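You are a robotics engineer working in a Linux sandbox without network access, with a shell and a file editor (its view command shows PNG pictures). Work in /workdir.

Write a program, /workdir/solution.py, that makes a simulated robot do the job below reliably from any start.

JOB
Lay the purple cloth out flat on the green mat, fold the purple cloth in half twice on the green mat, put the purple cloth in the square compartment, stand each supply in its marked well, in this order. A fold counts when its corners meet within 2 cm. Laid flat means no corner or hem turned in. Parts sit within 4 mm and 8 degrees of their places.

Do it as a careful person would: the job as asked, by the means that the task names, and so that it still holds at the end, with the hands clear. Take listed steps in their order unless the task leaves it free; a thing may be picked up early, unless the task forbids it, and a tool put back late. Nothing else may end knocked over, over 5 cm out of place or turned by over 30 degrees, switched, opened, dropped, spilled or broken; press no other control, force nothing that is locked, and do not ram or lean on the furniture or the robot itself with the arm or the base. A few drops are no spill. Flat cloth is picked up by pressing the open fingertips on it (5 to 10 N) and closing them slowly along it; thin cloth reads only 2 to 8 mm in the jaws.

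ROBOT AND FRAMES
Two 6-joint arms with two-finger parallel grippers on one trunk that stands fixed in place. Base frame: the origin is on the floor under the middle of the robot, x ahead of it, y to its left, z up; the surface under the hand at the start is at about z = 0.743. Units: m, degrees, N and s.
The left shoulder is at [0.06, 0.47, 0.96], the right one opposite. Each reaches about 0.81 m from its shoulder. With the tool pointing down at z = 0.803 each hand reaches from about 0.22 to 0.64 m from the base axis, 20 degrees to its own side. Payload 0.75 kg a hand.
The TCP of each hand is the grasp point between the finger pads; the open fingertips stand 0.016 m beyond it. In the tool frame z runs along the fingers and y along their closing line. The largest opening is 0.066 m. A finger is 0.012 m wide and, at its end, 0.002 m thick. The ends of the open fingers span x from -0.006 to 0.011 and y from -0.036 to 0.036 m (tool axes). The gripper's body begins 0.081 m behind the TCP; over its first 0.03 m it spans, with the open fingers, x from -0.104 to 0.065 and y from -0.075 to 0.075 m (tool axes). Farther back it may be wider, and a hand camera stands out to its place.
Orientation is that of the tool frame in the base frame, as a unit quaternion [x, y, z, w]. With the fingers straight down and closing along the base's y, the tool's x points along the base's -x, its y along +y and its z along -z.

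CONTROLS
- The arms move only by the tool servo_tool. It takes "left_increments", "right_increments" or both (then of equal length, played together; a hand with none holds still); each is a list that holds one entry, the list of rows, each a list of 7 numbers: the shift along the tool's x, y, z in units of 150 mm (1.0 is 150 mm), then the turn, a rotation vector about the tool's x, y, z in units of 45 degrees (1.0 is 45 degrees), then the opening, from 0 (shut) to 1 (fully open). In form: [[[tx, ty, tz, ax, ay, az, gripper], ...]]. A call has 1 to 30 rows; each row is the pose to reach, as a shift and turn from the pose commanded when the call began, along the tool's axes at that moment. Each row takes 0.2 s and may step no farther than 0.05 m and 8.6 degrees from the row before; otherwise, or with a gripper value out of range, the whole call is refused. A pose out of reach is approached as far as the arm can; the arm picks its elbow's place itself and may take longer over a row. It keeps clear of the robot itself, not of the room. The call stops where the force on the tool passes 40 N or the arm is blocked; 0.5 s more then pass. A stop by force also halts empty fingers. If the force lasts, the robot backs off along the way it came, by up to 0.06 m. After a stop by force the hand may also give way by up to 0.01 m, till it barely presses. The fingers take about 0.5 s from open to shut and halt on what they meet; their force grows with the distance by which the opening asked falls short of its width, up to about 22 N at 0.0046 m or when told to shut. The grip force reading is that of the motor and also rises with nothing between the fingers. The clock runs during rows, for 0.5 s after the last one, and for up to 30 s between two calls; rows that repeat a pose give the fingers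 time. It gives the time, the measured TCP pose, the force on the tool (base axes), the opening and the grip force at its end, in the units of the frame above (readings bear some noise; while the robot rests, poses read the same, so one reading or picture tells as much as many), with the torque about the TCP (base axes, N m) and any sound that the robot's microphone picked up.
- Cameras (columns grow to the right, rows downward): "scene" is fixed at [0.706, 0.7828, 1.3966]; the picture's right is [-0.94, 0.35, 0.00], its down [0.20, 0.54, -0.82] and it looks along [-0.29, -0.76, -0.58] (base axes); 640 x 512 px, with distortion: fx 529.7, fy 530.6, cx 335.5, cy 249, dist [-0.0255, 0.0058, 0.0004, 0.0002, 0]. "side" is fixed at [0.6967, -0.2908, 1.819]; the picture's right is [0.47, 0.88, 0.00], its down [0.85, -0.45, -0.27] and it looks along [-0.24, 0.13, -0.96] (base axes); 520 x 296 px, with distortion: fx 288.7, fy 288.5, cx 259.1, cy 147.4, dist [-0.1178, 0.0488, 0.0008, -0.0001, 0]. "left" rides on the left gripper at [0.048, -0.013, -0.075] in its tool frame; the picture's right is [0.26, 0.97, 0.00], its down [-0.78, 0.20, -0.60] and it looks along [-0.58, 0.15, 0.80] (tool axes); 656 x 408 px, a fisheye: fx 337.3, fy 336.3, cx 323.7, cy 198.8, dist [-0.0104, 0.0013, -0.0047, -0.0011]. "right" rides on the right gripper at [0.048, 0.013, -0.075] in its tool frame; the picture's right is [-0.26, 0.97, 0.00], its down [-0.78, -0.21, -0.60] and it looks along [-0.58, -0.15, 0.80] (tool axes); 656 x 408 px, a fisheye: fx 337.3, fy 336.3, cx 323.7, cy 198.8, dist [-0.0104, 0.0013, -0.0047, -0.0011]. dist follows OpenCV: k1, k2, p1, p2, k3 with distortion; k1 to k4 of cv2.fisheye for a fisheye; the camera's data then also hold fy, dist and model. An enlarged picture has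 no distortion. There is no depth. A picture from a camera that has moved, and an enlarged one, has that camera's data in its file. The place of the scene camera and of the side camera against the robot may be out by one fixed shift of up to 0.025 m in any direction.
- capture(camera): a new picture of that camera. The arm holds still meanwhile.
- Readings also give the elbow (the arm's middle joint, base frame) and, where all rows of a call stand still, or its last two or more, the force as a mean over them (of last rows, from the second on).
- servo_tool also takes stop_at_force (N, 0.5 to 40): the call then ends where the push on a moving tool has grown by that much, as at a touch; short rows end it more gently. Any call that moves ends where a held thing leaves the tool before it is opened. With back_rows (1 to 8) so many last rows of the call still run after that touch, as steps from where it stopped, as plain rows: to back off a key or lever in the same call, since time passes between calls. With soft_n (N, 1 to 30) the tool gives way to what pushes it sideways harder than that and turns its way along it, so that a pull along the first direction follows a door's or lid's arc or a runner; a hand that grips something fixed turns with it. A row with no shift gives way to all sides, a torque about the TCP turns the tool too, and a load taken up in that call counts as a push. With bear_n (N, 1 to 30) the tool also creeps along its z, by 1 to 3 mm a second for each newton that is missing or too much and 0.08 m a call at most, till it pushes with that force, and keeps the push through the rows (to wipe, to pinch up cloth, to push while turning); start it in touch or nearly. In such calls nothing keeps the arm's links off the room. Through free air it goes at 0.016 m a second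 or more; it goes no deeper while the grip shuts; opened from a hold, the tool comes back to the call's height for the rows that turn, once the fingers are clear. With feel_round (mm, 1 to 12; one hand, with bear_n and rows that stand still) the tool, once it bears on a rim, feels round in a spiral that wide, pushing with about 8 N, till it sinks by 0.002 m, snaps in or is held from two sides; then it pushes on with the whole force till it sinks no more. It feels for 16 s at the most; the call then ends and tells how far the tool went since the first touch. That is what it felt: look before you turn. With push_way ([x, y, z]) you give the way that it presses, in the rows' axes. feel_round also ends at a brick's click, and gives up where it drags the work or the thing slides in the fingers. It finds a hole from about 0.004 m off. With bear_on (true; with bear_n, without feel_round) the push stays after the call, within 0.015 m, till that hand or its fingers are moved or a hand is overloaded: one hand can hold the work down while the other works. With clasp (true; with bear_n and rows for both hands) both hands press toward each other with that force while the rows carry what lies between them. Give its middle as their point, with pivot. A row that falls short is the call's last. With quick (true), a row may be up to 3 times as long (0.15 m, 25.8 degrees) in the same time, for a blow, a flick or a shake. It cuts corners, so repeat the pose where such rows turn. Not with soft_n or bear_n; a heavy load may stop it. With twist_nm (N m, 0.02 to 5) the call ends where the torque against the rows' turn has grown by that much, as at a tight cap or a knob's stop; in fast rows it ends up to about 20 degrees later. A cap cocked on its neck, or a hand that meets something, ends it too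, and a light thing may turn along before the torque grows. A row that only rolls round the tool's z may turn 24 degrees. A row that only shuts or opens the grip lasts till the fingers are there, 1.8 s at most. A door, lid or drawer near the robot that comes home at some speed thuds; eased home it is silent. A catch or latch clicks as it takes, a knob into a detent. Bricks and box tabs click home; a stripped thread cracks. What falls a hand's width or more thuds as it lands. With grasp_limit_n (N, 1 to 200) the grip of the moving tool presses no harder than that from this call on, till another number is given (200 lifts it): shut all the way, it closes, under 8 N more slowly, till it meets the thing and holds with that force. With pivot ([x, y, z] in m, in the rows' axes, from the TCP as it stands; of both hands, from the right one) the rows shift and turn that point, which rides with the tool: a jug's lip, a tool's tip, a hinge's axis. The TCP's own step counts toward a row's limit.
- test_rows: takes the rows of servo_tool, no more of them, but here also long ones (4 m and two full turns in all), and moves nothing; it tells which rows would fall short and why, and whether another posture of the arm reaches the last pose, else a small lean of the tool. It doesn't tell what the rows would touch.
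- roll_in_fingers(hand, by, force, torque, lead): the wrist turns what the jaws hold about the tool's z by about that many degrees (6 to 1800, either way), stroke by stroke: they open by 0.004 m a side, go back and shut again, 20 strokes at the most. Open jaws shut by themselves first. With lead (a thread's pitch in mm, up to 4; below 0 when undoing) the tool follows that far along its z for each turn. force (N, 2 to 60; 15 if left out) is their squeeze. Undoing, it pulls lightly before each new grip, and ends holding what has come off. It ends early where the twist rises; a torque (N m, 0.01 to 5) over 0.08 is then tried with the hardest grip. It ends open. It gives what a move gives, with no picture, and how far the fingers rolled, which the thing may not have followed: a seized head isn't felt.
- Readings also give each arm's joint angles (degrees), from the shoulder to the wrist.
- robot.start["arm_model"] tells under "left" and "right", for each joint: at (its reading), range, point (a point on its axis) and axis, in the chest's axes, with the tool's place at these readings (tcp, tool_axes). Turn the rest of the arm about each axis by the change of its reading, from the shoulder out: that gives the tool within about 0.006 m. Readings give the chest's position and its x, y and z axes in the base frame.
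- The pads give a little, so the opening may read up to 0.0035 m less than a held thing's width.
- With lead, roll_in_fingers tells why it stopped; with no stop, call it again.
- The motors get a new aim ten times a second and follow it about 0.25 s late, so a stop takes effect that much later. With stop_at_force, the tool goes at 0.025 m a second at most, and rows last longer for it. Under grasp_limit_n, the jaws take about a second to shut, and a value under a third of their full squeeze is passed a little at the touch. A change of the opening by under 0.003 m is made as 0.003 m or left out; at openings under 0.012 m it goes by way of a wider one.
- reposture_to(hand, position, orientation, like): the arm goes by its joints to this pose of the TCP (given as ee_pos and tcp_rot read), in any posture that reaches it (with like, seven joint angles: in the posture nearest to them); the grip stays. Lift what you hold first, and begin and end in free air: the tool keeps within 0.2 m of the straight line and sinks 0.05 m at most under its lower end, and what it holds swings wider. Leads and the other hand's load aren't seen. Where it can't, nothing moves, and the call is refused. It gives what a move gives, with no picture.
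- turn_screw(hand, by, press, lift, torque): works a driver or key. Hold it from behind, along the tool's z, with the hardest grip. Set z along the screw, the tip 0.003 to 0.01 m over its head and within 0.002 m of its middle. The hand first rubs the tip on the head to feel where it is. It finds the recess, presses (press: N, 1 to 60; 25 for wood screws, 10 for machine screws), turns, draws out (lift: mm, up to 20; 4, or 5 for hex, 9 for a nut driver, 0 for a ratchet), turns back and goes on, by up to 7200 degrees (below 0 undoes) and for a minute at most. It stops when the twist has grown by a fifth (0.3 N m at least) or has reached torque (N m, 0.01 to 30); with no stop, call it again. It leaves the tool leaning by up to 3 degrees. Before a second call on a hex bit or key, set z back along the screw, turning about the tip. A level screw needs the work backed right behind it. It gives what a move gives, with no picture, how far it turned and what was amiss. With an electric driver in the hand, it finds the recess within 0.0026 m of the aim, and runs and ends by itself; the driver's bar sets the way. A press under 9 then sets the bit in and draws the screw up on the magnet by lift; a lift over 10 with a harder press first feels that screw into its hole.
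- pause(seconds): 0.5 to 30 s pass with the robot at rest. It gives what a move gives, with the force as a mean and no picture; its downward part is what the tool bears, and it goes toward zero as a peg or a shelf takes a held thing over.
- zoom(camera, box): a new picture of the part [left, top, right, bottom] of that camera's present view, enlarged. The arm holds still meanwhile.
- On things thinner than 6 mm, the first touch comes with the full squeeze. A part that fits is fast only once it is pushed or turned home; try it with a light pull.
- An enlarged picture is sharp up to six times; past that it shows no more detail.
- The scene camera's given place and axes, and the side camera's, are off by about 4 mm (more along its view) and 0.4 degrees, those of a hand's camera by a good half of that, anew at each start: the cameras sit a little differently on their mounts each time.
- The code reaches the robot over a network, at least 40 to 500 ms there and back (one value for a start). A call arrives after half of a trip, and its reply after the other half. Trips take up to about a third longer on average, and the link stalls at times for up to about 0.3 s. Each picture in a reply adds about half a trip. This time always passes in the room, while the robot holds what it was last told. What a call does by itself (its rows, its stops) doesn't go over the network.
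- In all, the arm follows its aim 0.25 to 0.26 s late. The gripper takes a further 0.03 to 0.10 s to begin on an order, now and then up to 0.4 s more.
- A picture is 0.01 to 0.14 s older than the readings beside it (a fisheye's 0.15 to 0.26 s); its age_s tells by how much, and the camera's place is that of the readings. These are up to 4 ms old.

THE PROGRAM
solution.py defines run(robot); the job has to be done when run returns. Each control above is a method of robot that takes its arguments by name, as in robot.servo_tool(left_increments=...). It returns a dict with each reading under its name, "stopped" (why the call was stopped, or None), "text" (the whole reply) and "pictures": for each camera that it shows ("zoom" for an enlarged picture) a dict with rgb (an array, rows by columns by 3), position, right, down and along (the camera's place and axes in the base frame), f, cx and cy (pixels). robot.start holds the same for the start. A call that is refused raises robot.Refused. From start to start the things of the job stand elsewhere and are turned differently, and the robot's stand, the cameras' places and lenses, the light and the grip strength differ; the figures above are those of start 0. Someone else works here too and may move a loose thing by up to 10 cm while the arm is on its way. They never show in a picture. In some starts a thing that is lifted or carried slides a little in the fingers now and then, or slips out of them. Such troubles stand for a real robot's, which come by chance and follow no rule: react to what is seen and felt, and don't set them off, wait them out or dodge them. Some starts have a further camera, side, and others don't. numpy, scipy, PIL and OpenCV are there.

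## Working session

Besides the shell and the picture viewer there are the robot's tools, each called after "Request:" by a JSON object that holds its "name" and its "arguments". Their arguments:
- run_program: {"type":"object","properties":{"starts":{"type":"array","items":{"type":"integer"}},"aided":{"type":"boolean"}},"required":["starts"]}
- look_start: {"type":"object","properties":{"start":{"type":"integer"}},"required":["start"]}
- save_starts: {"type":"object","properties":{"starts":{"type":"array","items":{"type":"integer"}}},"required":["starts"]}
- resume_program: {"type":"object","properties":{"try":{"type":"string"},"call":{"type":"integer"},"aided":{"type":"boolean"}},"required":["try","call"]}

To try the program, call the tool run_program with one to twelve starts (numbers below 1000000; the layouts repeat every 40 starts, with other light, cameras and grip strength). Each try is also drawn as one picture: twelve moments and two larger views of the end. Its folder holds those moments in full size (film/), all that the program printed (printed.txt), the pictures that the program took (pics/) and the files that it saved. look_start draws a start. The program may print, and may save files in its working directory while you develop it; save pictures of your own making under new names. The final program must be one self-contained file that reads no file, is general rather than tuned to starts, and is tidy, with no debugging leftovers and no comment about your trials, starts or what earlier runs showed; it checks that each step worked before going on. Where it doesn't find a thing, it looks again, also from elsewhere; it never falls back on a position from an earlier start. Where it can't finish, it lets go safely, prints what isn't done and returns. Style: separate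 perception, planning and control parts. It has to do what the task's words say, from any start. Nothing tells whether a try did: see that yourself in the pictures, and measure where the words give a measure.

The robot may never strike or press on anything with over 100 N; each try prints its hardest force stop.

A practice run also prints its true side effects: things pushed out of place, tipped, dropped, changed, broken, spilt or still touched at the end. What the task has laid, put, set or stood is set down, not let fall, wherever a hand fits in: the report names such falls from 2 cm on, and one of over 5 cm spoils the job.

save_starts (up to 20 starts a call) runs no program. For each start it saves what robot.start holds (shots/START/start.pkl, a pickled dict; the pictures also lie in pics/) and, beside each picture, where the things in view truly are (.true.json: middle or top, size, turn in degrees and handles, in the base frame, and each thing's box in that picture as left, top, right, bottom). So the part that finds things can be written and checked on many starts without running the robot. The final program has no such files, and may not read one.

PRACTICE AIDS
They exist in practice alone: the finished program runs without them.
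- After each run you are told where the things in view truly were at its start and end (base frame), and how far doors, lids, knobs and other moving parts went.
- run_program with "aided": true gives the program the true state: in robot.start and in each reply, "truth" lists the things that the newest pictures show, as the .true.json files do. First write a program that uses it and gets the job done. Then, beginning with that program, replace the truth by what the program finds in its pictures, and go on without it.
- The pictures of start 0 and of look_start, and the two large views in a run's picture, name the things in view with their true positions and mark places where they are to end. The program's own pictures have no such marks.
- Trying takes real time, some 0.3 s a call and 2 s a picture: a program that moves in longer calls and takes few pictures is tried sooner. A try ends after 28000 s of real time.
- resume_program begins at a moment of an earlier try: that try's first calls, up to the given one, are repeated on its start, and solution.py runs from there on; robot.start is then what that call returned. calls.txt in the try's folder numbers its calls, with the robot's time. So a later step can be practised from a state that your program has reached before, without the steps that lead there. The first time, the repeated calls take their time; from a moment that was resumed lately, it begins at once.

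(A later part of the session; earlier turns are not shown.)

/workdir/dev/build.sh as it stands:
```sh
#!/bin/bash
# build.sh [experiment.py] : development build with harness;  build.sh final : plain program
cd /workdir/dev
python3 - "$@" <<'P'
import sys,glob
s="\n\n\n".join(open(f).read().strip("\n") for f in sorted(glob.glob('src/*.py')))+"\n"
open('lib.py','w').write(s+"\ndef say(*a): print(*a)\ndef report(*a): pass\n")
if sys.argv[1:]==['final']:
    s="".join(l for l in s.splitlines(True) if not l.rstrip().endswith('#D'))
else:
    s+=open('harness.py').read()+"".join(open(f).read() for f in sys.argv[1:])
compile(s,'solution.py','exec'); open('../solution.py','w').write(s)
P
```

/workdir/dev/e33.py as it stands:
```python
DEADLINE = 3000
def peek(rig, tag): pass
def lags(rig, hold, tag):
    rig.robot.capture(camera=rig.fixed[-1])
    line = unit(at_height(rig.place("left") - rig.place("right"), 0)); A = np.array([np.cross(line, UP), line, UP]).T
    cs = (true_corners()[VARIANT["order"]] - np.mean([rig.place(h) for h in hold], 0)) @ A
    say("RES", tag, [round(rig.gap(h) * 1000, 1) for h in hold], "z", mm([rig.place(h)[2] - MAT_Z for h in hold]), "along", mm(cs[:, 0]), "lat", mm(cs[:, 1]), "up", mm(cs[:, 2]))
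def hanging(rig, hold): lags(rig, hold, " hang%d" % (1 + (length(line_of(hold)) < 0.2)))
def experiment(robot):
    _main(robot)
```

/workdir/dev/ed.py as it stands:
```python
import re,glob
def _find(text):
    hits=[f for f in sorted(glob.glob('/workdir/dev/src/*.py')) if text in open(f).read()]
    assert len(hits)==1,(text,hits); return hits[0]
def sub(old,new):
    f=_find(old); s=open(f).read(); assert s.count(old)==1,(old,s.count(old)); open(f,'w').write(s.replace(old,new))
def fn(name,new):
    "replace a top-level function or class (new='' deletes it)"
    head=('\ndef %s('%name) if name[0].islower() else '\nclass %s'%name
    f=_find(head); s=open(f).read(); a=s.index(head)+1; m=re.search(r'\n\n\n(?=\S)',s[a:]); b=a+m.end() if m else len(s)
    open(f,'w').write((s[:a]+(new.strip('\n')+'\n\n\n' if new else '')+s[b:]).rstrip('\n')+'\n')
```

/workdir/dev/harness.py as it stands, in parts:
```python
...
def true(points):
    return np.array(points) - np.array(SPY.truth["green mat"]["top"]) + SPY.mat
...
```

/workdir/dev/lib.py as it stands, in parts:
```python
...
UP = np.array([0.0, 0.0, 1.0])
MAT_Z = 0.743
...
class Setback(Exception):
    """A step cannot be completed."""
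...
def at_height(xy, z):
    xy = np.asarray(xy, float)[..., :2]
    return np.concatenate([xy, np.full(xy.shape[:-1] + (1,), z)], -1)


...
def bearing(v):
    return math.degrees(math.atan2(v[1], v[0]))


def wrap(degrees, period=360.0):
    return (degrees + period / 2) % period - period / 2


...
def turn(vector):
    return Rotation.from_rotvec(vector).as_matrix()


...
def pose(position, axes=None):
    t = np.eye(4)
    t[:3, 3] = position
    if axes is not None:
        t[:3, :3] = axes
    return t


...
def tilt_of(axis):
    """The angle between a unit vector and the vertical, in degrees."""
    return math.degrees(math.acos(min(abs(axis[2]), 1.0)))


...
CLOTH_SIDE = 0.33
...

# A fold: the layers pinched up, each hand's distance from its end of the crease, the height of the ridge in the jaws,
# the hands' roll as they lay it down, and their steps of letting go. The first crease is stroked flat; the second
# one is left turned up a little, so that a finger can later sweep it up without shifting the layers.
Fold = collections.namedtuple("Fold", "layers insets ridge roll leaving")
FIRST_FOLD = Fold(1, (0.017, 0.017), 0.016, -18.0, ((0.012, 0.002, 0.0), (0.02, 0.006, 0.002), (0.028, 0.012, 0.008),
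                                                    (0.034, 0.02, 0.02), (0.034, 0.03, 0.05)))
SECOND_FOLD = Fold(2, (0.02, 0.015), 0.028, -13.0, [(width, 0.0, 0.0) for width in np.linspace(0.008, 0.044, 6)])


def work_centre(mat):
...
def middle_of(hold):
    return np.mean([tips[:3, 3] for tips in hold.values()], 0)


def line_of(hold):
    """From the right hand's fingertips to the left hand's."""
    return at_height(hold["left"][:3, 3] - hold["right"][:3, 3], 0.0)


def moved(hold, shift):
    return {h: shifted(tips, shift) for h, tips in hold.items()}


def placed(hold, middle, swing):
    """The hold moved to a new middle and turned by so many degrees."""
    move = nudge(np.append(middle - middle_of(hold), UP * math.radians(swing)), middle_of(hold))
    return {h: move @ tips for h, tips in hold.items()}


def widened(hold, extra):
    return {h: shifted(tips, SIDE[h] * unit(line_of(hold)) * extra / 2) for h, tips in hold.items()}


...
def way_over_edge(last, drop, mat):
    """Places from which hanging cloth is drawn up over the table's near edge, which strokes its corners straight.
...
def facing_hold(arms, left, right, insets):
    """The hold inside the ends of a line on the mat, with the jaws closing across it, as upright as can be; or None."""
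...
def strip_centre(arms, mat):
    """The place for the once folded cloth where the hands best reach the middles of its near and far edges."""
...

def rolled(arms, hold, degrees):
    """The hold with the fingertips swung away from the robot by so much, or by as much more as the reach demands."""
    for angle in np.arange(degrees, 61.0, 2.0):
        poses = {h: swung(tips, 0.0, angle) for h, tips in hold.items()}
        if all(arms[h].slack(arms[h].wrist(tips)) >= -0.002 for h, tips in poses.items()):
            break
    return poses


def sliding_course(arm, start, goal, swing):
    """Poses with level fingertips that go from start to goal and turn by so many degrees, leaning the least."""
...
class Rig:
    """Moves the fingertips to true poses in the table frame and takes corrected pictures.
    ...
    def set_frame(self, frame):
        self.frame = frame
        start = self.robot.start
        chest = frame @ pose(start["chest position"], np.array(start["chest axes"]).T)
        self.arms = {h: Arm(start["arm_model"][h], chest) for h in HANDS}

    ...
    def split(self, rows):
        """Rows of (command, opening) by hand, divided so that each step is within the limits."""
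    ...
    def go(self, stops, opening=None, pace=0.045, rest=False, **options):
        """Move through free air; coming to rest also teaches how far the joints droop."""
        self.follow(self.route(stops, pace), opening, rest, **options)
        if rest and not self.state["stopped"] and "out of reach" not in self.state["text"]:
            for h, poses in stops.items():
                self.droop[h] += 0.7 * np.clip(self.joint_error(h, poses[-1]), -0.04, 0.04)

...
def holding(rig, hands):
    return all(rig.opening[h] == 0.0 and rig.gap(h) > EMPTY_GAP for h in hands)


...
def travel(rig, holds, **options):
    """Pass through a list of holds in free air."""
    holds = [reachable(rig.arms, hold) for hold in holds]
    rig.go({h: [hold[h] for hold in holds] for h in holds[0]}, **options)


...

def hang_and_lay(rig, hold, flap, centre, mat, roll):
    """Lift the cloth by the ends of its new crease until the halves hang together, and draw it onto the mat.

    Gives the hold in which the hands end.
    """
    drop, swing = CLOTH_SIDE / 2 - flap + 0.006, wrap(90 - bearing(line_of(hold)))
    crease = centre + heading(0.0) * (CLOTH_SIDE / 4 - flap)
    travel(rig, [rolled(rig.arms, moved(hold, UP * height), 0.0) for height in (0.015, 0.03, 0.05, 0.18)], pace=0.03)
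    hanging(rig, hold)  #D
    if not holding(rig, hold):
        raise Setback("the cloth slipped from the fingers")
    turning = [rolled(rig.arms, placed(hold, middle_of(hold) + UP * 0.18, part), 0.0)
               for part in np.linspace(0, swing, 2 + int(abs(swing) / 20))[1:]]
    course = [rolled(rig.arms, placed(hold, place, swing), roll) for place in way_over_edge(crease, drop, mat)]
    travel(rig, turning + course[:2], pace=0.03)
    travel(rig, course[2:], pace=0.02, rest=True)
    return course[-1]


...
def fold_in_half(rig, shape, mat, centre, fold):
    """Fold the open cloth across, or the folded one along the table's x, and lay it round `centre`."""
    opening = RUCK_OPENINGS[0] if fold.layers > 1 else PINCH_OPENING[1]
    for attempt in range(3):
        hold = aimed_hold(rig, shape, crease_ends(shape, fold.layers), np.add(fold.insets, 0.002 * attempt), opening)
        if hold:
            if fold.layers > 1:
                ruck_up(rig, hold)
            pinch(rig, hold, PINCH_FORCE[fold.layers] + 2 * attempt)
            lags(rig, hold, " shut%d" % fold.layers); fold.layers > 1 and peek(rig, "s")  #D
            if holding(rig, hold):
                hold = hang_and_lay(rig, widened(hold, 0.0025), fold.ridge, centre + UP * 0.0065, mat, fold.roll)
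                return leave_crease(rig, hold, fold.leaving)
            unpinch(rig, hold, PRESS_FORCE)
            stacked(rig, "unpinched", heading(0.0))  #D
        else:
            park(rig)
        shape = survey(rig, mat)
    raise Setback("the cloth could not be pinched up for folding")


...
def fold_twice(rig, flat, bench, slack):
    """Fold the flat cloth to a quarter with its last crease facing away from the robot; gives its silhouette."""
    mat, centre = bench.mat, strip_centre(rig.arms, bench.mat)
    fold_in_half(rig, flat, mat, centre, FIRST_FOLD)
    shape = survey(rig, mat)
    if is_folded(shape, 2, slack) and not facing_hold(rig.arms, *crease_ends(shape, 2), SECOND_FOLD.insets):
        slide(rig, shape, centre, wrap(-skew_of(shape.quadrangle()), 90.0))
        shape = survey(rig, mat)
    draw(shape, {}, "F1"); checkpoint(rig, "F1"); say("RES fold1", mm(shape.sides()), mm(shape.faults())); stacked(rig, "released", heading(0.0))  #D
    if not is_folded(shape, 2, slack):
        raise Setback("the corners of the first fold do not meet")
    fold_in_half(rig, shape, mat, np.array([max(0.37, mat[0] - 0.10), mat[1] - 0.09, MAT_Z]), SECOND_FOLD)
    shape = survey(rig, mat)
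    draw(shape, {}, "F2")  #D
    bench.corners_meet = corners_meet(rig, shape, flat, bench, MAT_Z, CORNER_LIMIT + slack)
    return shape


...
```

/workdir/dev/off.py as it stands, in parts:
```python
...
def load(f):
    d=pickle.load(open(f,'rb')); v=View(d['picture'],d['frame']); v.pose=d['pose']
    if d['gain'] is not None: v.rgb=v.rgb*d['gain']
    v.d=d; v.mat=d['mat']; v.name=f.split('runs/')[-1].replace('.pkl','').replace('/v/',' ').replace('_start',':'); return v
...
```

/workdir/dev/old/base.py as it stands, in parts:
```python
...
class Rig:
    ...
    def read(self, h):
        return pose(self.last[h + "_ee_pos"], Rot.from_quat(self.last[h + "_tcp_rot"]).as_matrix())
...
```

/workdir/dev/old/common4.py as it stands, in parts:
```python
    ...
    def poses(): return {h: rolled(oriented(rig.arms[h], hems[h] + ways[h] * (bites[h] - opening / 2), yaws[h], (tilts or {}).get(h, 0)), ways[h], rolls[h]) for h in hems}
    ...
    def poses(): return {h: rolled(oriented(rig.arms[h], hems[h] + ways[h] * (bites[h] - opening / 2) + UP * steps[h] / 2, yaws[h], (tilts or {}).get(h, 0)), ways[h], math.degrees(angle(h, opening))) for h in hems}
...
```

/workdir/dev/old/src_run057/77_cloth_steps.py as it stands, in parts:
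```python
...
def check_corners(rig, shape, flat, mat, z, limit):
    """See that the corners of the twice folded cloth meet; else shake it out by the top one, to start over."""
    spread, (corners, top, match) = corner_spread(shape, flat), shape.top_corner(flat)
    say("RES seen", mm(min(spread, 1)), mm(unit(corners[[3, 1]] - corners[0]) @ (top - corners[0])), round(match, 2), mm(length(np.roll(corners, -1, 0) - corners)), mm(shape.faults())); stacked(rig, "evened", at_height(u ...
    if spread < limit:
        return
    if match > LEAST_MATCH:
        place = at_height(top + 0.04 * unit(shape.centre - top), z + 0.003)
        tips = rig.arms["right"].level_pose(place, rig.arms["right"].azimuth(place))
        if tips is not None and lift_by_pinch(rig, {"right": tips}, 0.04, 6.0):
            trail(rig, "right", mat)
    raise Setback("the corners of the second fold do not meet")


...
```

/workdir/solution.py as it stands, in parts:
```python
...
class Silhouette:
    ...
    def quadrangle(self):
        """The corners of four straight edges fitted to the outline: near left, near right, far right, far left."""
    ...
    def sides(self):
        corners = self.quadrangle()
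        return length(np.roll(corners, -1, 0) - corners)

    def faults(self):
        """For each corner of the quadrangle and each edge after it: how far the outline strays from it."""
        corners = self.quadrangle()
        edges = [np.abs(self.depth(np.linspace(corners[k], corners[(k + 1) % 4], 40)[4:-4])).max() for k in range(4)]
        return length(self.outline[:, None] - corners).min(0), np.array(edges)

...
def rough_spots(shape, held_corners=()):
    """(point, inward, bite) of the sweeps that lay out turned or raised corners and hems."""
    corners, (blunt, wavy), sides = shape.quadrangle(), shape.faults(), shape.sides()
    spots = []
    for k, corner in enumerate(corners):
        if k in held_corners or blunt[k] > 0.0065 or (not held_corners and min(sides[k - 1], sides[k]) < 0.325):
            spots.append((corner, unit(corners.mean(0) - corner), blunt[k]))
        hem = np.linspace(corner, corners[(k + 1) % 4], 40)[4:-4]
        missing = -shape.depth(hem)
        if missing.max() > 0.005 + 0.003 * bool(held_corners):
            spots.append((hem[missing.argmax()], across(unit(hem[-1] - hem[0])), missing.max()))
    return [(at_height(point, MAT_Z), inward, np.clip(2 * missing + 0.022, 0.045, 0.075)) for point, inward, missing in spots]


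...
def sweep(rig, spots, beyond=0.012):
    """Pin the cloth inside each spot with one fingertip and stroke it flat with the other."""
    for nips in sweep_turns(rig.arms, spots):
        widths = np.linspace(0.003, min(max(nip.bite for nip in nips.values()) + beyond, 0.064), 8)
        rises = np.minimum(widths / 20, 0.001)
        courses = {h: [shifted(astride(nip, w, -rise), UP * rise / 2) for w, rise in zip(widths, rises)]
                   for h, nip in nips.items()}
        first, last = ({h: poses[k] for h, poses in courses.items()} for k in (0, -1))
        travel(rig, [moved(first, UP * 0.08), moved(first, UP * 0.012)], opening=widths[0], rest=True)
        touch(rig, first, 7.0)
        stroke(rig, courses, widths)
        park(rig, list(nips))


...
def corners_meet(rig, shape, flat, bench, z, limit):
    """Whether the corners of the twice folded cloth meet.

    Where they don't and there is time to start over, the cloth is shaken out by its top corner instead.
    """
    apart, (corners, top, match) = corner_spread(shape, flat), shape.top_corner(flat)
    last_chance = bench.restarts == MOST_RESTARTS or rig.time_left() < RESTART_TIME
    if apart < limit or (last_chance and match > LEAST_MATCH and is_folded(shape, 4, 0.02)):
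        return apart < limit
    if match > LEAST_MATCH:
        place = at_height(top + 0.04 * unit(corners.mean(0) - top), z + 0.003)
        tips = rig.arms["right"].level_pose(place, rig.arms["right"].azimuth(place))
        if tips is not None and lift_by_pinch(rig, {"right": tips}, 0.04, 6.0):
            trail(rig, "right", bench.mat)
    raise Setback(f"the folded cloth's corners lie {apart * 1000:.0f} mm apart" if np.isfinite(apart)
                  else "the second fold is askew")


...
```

```bash
cd /workdir/dev; cat > /tmp/x.py <<'E'
exec(open('ed.py').read())
sub('''# A fold: the layers pinched up, each hand's distance from its end of the crease, the height of the ridge in the jaws,
# the hands' roll as they lay it down, and their steps of letting go. The first crease is stroked flat; the second
# one is left turned up a little, so that a finger can later sweep it up without shifting the layers.
Fold = collections.namedtuple("Fold", "layers insets ridge roll leaving")
FIRST_FOLD = Fold(1, (0.017, 0.017), 0.016, -18.0, ((0.012, 0.002, 0.0), (0.02, 0.006, 0.002), (0.028, 0.012, 0.008),
                                                    (0.034, 0.02, 0.02), (0.034, 0.03, 0.05)))
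SECOND_FOLD = Fold(2, (0.02, 0.015), 0.028, -13.0, [(width, 0.0, 0.0) for width in np.linspace(0.008, 0.044, 6)])
''','''# A fold: the layers pinched up, each hand's distance from its end of the crease, the height of the ridge in the jaws,
# the hands' roll as they lay it down, how far they then tow it to straighten the lowest layer, and their steps of
# letting go. The first crease is stroked flat; the second one is left turned up a little, so that a finger can later
# sweep it up without shifting the layers.
Fold = collections.namedtuple("Fold", "layers insets ridge roll tow leaving")
FIRST_FOLD = Fold(1, (0.017, 0.017), 0.016, -18.0, 0.0,
                  [(0.012, 0.002, 0.0), (0.02, 0.006, 0.002), (0.028, 0.012, 0.008), (0.034, 0.02, 0.02), (0.034, 0.03, 0.05)])
SECOND_FOLD = Fold(2, (0.02, 0.015), 0.028, -3.0, 0.04, [(width, 0.0, 0.0) for width in np.linspace(0.008, 0.044, 6)])
''')
fn("hang_and_lay",'''
def hang_and_lay(rig, hold, fold, centre, mat):
    """Lift the cloth by the ends of its new crease until the halves hang together, and draw it onto the mat.

    Gives the hold in which the hands end.
    """
    drop, swing = CLOTH_SIDE / 2 - fold.ridge + 0.006, wrap(90 - bearing(line_of(hold)))
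    crease = centre + [CLOTH_SIDE / 4 - fold.ridge, 0.0, 0.0065]
    travel(rig, [rolled(rig.arms, moved(hold, UP * height), 0.0) for height in (0.015, 0.03, 0.05, 0.18)], pace=0.03)
    hanging(rig, hold)  #D
    if not holding(rig, hold):
        raise Setback("the cloth slipped from the fingers")
    turning = [rolled(rig.arms, placed(hold, middle_of(hold) + UP * 0.18, part), 0.0)
               for part in np.linspace(0, swing, 2 + int(abs(swing) / 20))[1:]]
    places = way_over_edge(crease + [-fold.tow, 0.0, 0.2 * fold.tow], drop, mat) + [crease] * bool(fold.tow)
    course = [rolled(rig.arms, placed(hold, place, swing), fold.roll) for place in places]
    travel(rig, turning + course[:2], pace=0.03)
    travel(rig, course[2:], pace=0.02, rest=True)
    return course[-1]
''')
sub("hold = hang_and_lay(rig, widened(hold, 0.0025), fold.ridge, centre + UP * 0.0065, mat, fold.roll)","hold = hang_and_lay(rig, widened(hold, 0.0025), fold, centre, mat)")
sub("np.array([max(0.37, mat[0] - 0.10), mat[1] - 0.09, MAT_Z]), SECOND_FOLD)","quarter_centre(mat), SECOND_FOLD)")
sub('''def rolled(arms, hold, degrees):''','''def quarter_centre(mat):
    """The place for the twice folded cloth: both hands can lay it there, and the right one can slide it on."""
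    return np.array([max(0.37, mat[0] - 0.11) + SECOND_FOLD.tow, -0.06, MAT_Z])


def rolled(arms, hold, degrees):''')
E
python3 - < /tmp/x.py; ./build.sh common.py e33.py
cat > /tmp/y.py <<'E'
exec(open('lib.py').read())
import pickle,json,glob
class R: pass
for n in sorted(int(d.split('/')[-1]) for d in glob.glob('/workdir/shots/*')):
    r=R(); r.start=pickle.load(open(f'/workdir/shots/{n}/start.pkl','rb')); tr=json.load(open(f'/workdir/shots/{n}/pics/000_scene.true.json'))['things']
    m=[t for t in tr if t['name']=='green mat'][0]; mat=np.array(m['top']); rig=Rig(r); yaw=wrap(m.get('turn',m.get('turn_deg',0)),90.0)
    rig.set_frame(pose(mat)@pose(np.zeros(3),turn(UP*math.radians(-yaw)))@pose(-mat))
    c=strip_centre(rig.arms,mat); hold=facing_hold(rig.arms,(c+[-0.084,0,0])[:2],(c+[0.084,0,0])[:2],SECOND_FOLD.insets)
    if not hold: print(n,'none'); continue
    swing=wrap(90-bearing(line_of(hold))); out=[]
    for cc in (np.array([max(0.37, mat[0] - 0.10), mat[1] - 0.09, MAT_Z]),*[quarter_centre(mat)+[0,d,0] for d in (-0.02,0,0.02)]):
        p=placed(hold,cc+[0.0545,0,0.0065],swing); q=rolled(rig.arms,p,-3.0)
        a=round(math.degrees(math.asin(q['right'][0,2])))
        try: t=round(tilt_of(sliding_course(rig.arms['right'],at_height(cc,MAT_Z),mat+[0.027,-0.1,0],-90.0)[0][:3,2]))
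        except Setback: t=None
        out.append((a,t))
    print(n,mat.round(3),round(yaw),[round(tilt_of(t[:3,2])) for t in hold.values()],out)
E
python3 - < /tmp/y.py
```

```text
0 [ 0.525 -0.04   0.743] 0 [28, 0] [(7, 3), (3, 3), (-3, 3), (-3, 3)]
1 [ 0.425 -0.04   0.743] 0 [24, 4] [(-3, 0), (-3, 0), (-3, 0), (-3, 0)]
2 [ 0.425 -0.04   0.743] 0 [24, 4] [(-3, 0), (-3, 0), (-3, 0), (-3, 0)]
3 [ 0.425 -0.04   0.743] 0 [24, 4] [(-3, 0), (-3, 0), (-3, 0), (-3, 0)]
4 [ 0.475 -0.04   0.743] 0 [24, 4] [(-3, 0), (-3, 0), (-3, 0), (-3, 0)]
5 [ 0.375 -0.04   0.743] 0 [24, 4] [(-3, 0), (-3, 0), (-3, 0), (-3, 0)]
6 [ 0.425 -0.04   0.743] 0 [24, 4] [(-3, 0), (-3, 0), (-3, 0), (-3, 0)]
7 [ 0.425 -0.04   0.743] 0 [24, 4] [(-3, 0), (-3, 0), (-3, 0), (-3, 0)]
8 [ 0.525 -0.04   0.743] 0 [28, 0] [(7, 3), (3, 3), (-3, 3), (-3, 3)]
9 [ 0.425 -0.04   0.743] 0 [24, 4] [(-3, 0), (-3, 0), (-3, 0), (-3, 0)]
10 [ 0.425 -0.04   0.743] 0 [24, 4] [(-3, 0), (-3, 0), (-3, 0), (-3, 0)]
11 [ 0.475 -0.04   0.743] 0 [24, 4] [(-3, 0), (-3, 0), (-3, 0), (-3, 0)]
12 [ 0.425 -0.04   0.743] 0 [24, 4] [(-3, 0), (-3, 0), (-3, 0), (-3, 0)]
13 [ 0.525 -0.04   0.743] 0 [28, 0] [(7, 3), (3, 3), (-3, 3), (-3, 3)]
14 [ 0.425 -0.04   0.743] 0 [24, 4] [(-3, 0), (-3, 0), (-3, 0), (-3, 0)]
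15 [ 0.475 -0.04   0.743] 0 [24, 4] [(-3, 0), (-3, 0), (-3, 0), (-3, 0)]
16 [ 0.425 -0.04   0.743] 0 [24, 4] [(-3, 0), (-3, 0), (-3, 0), (-3, 0)]
17 [ 0.425 -0.04   0.743] 0 [24, 4] [(-3, 0), (-3, 0), (-3, 0), (-3, 0)]
18 [ 0.425 -0.04   0.743] 0 [24, 4] [(-3, 0), (-3, 0), (-3, 0), (-3, 0)]
19 [ 0.425 -0.04   0.743] 0 [24, 4] [(-3, 0), (-3, 0), (-3, 0), (-3, 0)]
41 [ 0.425 -0.04   0.743] 0 [24, 4] [(-3, 0), (-3, 0), (-3, 0), (-3, 0)]
82 [ 0.425 -0.04   0.743] 0 [24, 4] [(-3, 0), (-3, 0), (-3, 0), (-3, 0)]
123 [ 0.425 -0.04   0.743] 0 [24, 4] [(-3, 0), (-3, 0), (-3, 0), (-3, 0)]
164 [ 0.475 -0.04   0.743] 0 [24, 4] [(-3, 0), (-3, 0), (-3, 0), (-3, 0)]
205 [ 0.375 -0.04   0.743] 0 [24, 4] [(-3, 0), (-3, 0), (-3, 0), (-3, 0)]
1006 [ 0.425 -0.04   0.743] 0 [24, 4] [(-3, 0), (-3, 0), (-3, 0), (-3, 0)]
2007 [ 0.425 -0.04   0.743] 0 [24, 4] [(-3, 0), (-3, 0), (-3, 0), (-3, 0)]
40008 [ 0.525 -0.04   0.743] 0 [28, 0] [(7, 3), (3, 3), (-3, 3), (-3, 3)]
400009 [ 0.425 -0.04   0.743] 0 [24, 4] [(-3, 0), (-3, 0), (-3, 0), (-3, 0)]
800010 [ 0.425 -0.04   0.743] 0 [24, 4] [(-3, 0), (-3, 0), (-3, 0), (-3, 0)]
```

```bash
cd /workdir/dev; cat > /tmp/x.py <<'E'
exec(open('ed.py').read())
sub("+ SECOND_FOLD.tow, -0.06, MAT_Z])","+ SECOND_FOLD.tow, mat[1] - 0.02, MAT_Z])")
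sub('''    raise Setback(f"the folded cloth's corners lie {apart * 1000:.0f} mm apart" if np.isfinite(apart)
                  else "the second fold is askew")
''','''    raise Setback("the corners of the second fold do not meet")
''')
sub('''    last_chance = bench''','''    print(f"The corners lie about {apart * 1000:.0f} mm apart." if np.isfinite(apart) else "The layers lie askew.")
    last_chance = bench''')
sub("    corners, (blunt, wavy), sides = shape.quadrangle(), shape.faults(), shape.sides()","    corners, blunt, sides = shape.quadrangle(), shape.faults()[0], shape.sides()")
sub("        first, last = ({h: poses[k] for h, poses in courses.items()} for k in (0, -1))","        first = {h: poses[0] for h, poses in courses.items()}")
E
python3 - < /tmp/x.py; ./build.sh common.py e33.py; sed -i 's/^DEADLINE = 3000/DEADLINE = 30/' ../solution.py; (timeout 60 python3 dry.py 0 2 & timeout 60 python3 dry.py 5 2; wait); grep -hE "SETBACK|Traceback|Error" /tmp/dry_start[05]/log.txt | cut -c1-160 | head; ./build.sh final; python3 lint.py | head -5; cat src/80_supply_moves.py | grep -v '#D$' | sed -n 1,120p
```

```text
[#387 542s r10] RES seated? foam ball [0, 0, 0] 0.9 true [79, 740, -8] 0
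[#388 545s r10] END
The cloth lies flat on the mat.
The corners lie about 9 mm apart.
The cloth is folded twice.
The corners lie about 8 mm apart.
The cloth lies in its compartment.
The folded cloth and all supplies are in their places.
[#386 533s r11] RES seated? foam ball [0, 0, 0] 0.9 true [156, 739, -8] 0
[#387 536s r11] END
The cloth lies flat on the mat.
The corners lie about 10 mm apart.
The cloth is folded twice.
The corners lie about 10 mm apart.
The cloth lies in its compartment.
The folded cloth and all supplies are in their places.
unused top set()
unused methods []
unused attrs set()
UNDEFINED top width
652 126 found.append((colour, self.points(2.4 * spiral, self.radius * np.sqrt((spiral + 2) / 15), end * self.half), size))
# ======================================================================================
# Control: handling the supplies
# ======================================================================================

RESTING_PRIOR = np.diag(np.array([0.004, 0.004, 0.0015, 0.005, 0.005, 0.1]) ** -2.0)
GRIP_PRIOR = np.diag(np.array([0.003, 0.001, 0.003, 0.01, 0.08, 0.01]) ** -2.0)
LIKED_YAW = {"left": -50.0, "right": 90.0}


def views_of(rig, hand, centre, half):
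    """Ever more views of a part of the table: first the fixed cameras', then the hand's from two sides."""
    views = [rig.look_at(camera, at_height(box_corners(centre, half), MAT_Z)) for camera in rig.fixed]
    if "side" in rig.fixed:
        yield views
    for side in (SIDE[hand], -SIDE[hand]):
        above = at_height(centre, MAT_Z + 0.22) + [0.0, 0.1 * side, 0.0]
        rig.go({hand: [rig.arms[hand].reaching(above, -90 * side)]}, opening=FULL_OPENING, rest=True)
        views.append(rig.look(hand))
        park(rig, [hand])
        yield views


def survey_case(rig, mat, empty=SUPPLIES, last=None):
    """The case's pose, searched for beside the mat or round where it last was."""
    centre, half, yaw = (mat + [-0.1, -0.37, 0.0], 0.24, 0.0) if last is None else (last[:3, 3], 0.22, bearing(last[:3, 0]))
    for views in views_of(rig, "right", centre, half):
        case = find_case(views, centre, half, empty, yaw)
        if case is not None:
            return case
    raise Setback("the case's wells were not found")


def survey_supplies(rig, bench):
    """Note where the waiting supplies are: left of the mat or else on it or by the case; at worst, where they may be."""
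    half, seen = np.array([0.26, 0.26]), []

    def note(sights, centre, least):
        for supply in [s for s in bench.waiting if s not in bench.stances]:
            stance = find_supply(sights, supply, bench.places_for(supply, centre, half), bench.ground, least)
            if stance:
                bench.stances[supply] = stance

    for hand, offset in (("left", [0.0, 0.36, 0.0]), ("right", [0.0, 0.0, 0.0]), ("right", [0.0, -0.39, 0.0])):
        for views in views_of(rig, hand, bench.mat + offset, half):
            sights = [(view, supply_colours(view)) for view in views]
            note(sights, bench.mat + offset, 0.4)
            if len(bench.stances) == len(bench.waiting):
                break
        if bench.stances:
            return
        seen.append((sights, bench.mat + offset))
    for sights, centre in seen:
        note(sights, centre, 0.22)
    if not bench.stances:
        bench.disproved.clear()
        raise Setback("not found: " + ", ".join(supply.name for supply in bench.waiting))


def sight_supply(rig, hand, supply, expected, bench):
    """The stance of a resting supply from the picture of the hand that hovers by it, searched for close by first."""
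    view = rig.look(hand)
    sights = [(view, supply_colours(view))]
    for half, least in ((0.012, 0.4), (0.11, 0.45)):
        stance = find_supply(sights, supply, bench.places_for(supply, expected.centre, half), bench.ground, least)
        if stance:
            fitted, share = fit_supply(view, supply, stance, RESTING_PRIOR)
            return fitted if share > 0.6 else stance
    bench.disproved[supply].append(expected)
    raise Setback(f"the {supply.name} is not where it seemed to be")


def check_grip(rig, hand, supply):
    if not 2 * supply.radius - 0.011 < rig.gap(hand) < 2 * supply.radius + 0.003:
        raise Setback(f"the {supply.name} is not in the fingers")


def sight_grip(rig, hand, supply, grip, view):
    """The held supply's stance in the fingertips' frame."""
    check_grip(rig, hand, supply)
    if supply is BALL:
        return grip
    tips = rig.tips(hand)
    axes = np.kron(np.eye(2), tips[:3, :3])
    for reaches in ((0.003, 0.0015, 0.001), (0.009, 0.005, 0.003, 0.001)):
        stance, share = fit_supply(view, supply, carried(tips, grip), axes @ GRIP_PRIOR @ axes.T, reaches)
        if share > 0.7:
            return carried(np.linalg.inv(tips), stance)
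    return grip


def grasp(rig, hand, supply, stance, tips):
    """Come down round the supply and close the fingers on it; gives its stance in their frame."""
    rig.go({hand: [shifted(rig.tips(hand), -UP * 0.008), tips]}, pace=0.02, rest=True)
    rig.settle({hand: tips}, 0.0015, 1)
    rig.grip([hand], [0.0] * 3, grasp_limit_n=5 if supply is BALL else 18)
    check_grip(rig, hand, supply)
    grip = carried(np.linalg.inv(rig.tips(hand)), stance)
    return Stance(grip.centre * [1, 0, 1], unit(grip.axis * [1, 0, 1]))


def take_supply(rig, hand, supply, stance, bench):
    """Hover over a supply until it is seen under the fingers, then grasp it; gives its stance in their frame."""
    arm, opening = rig.arms[hand], min(2 * supply.radius + 0.022, FULL_OPENING)
    expected = None
    for _ in range(4):
        tips = None if is_standing(stance) else righting_grasp(arm, stance, bench.mat)
        tips = grasp_from_above(arm, supply, stance, bench.stances, LIKED_YAW[hand]) if tips is None else tips
        if tips is None:
            bench.disproved[supply].append(stance)
            raise Setback(f"the {supply.name} is out of reach")
        hover = pose(at_height(tips[:3, 3], max(MAT_Z + 0.066, stance.centre[2] + 0.04)), tips[:3, :3])
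        if expected and length(stance.centre - expected.centre) < 0.008 and stance.axis @ expected.axis > 0.9:
            return grasp(rig, hand, supply, stance, tips)
        rig.go({hand: ([] if expected else [shifted(hover, UP * 0.05)]) + [hover]}, opening=opening, rest=True)
        expected, stance = stance, sight_supply(rig, hand, supply, stance, bench)
    raise Setback(f"the {supply.name} could not be made out")


def open_and_rise(rig, hand, supply):
    width = 2 * supply.radius
```

```bash
cd /workdir/dev; ./build.sh final; cp ../solution.py /tmp/final.py; (cat /tmp/final.py harness.py common.py e33.py; printf '\n_lm=locate_mat\ndef locate_mat(rig):\n    SPY.mat=_lm(rig); return SPY.mat\n') > ../solution.py; sed -i 's/^DEADLINE = 3000/DEADLINE = 30/' ../solution.py; timeout 60 python3 dry.py 4 2; ./build.sh final; cmp ../solution.py /tmp/final.py && echo final; rm -rf old/src_run058; cp -r src old/src_run058; grep -n "_TIME" ../solution.py
```

```text
[#420 586s r8] END
The cloth lies flat on the mat.
The corners lie about 9 mm apart.
The cloth is folded twice.
The corners lie about 8 mm apart.
The cloth lies in its compartment.
The folded cloth and all supplies are in their places.
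final
1443:JOB_TIME = 4750.0
1466:        self.deadline = time.time() + JOB_TIME
2084:RESTART_TIME = 2700.0
2085:FINISH_TIME = 1750.0
2167:        if rig.time_left() < FINISH_TIME:
2230:    last_chance = bench.restarts == MOST_RESTARTS or rig.time_left() < RESTART_TIME
2296:        if bench.restarts > MOST_RESTARTS or rig.time_left() < FINISH_TIME:
```

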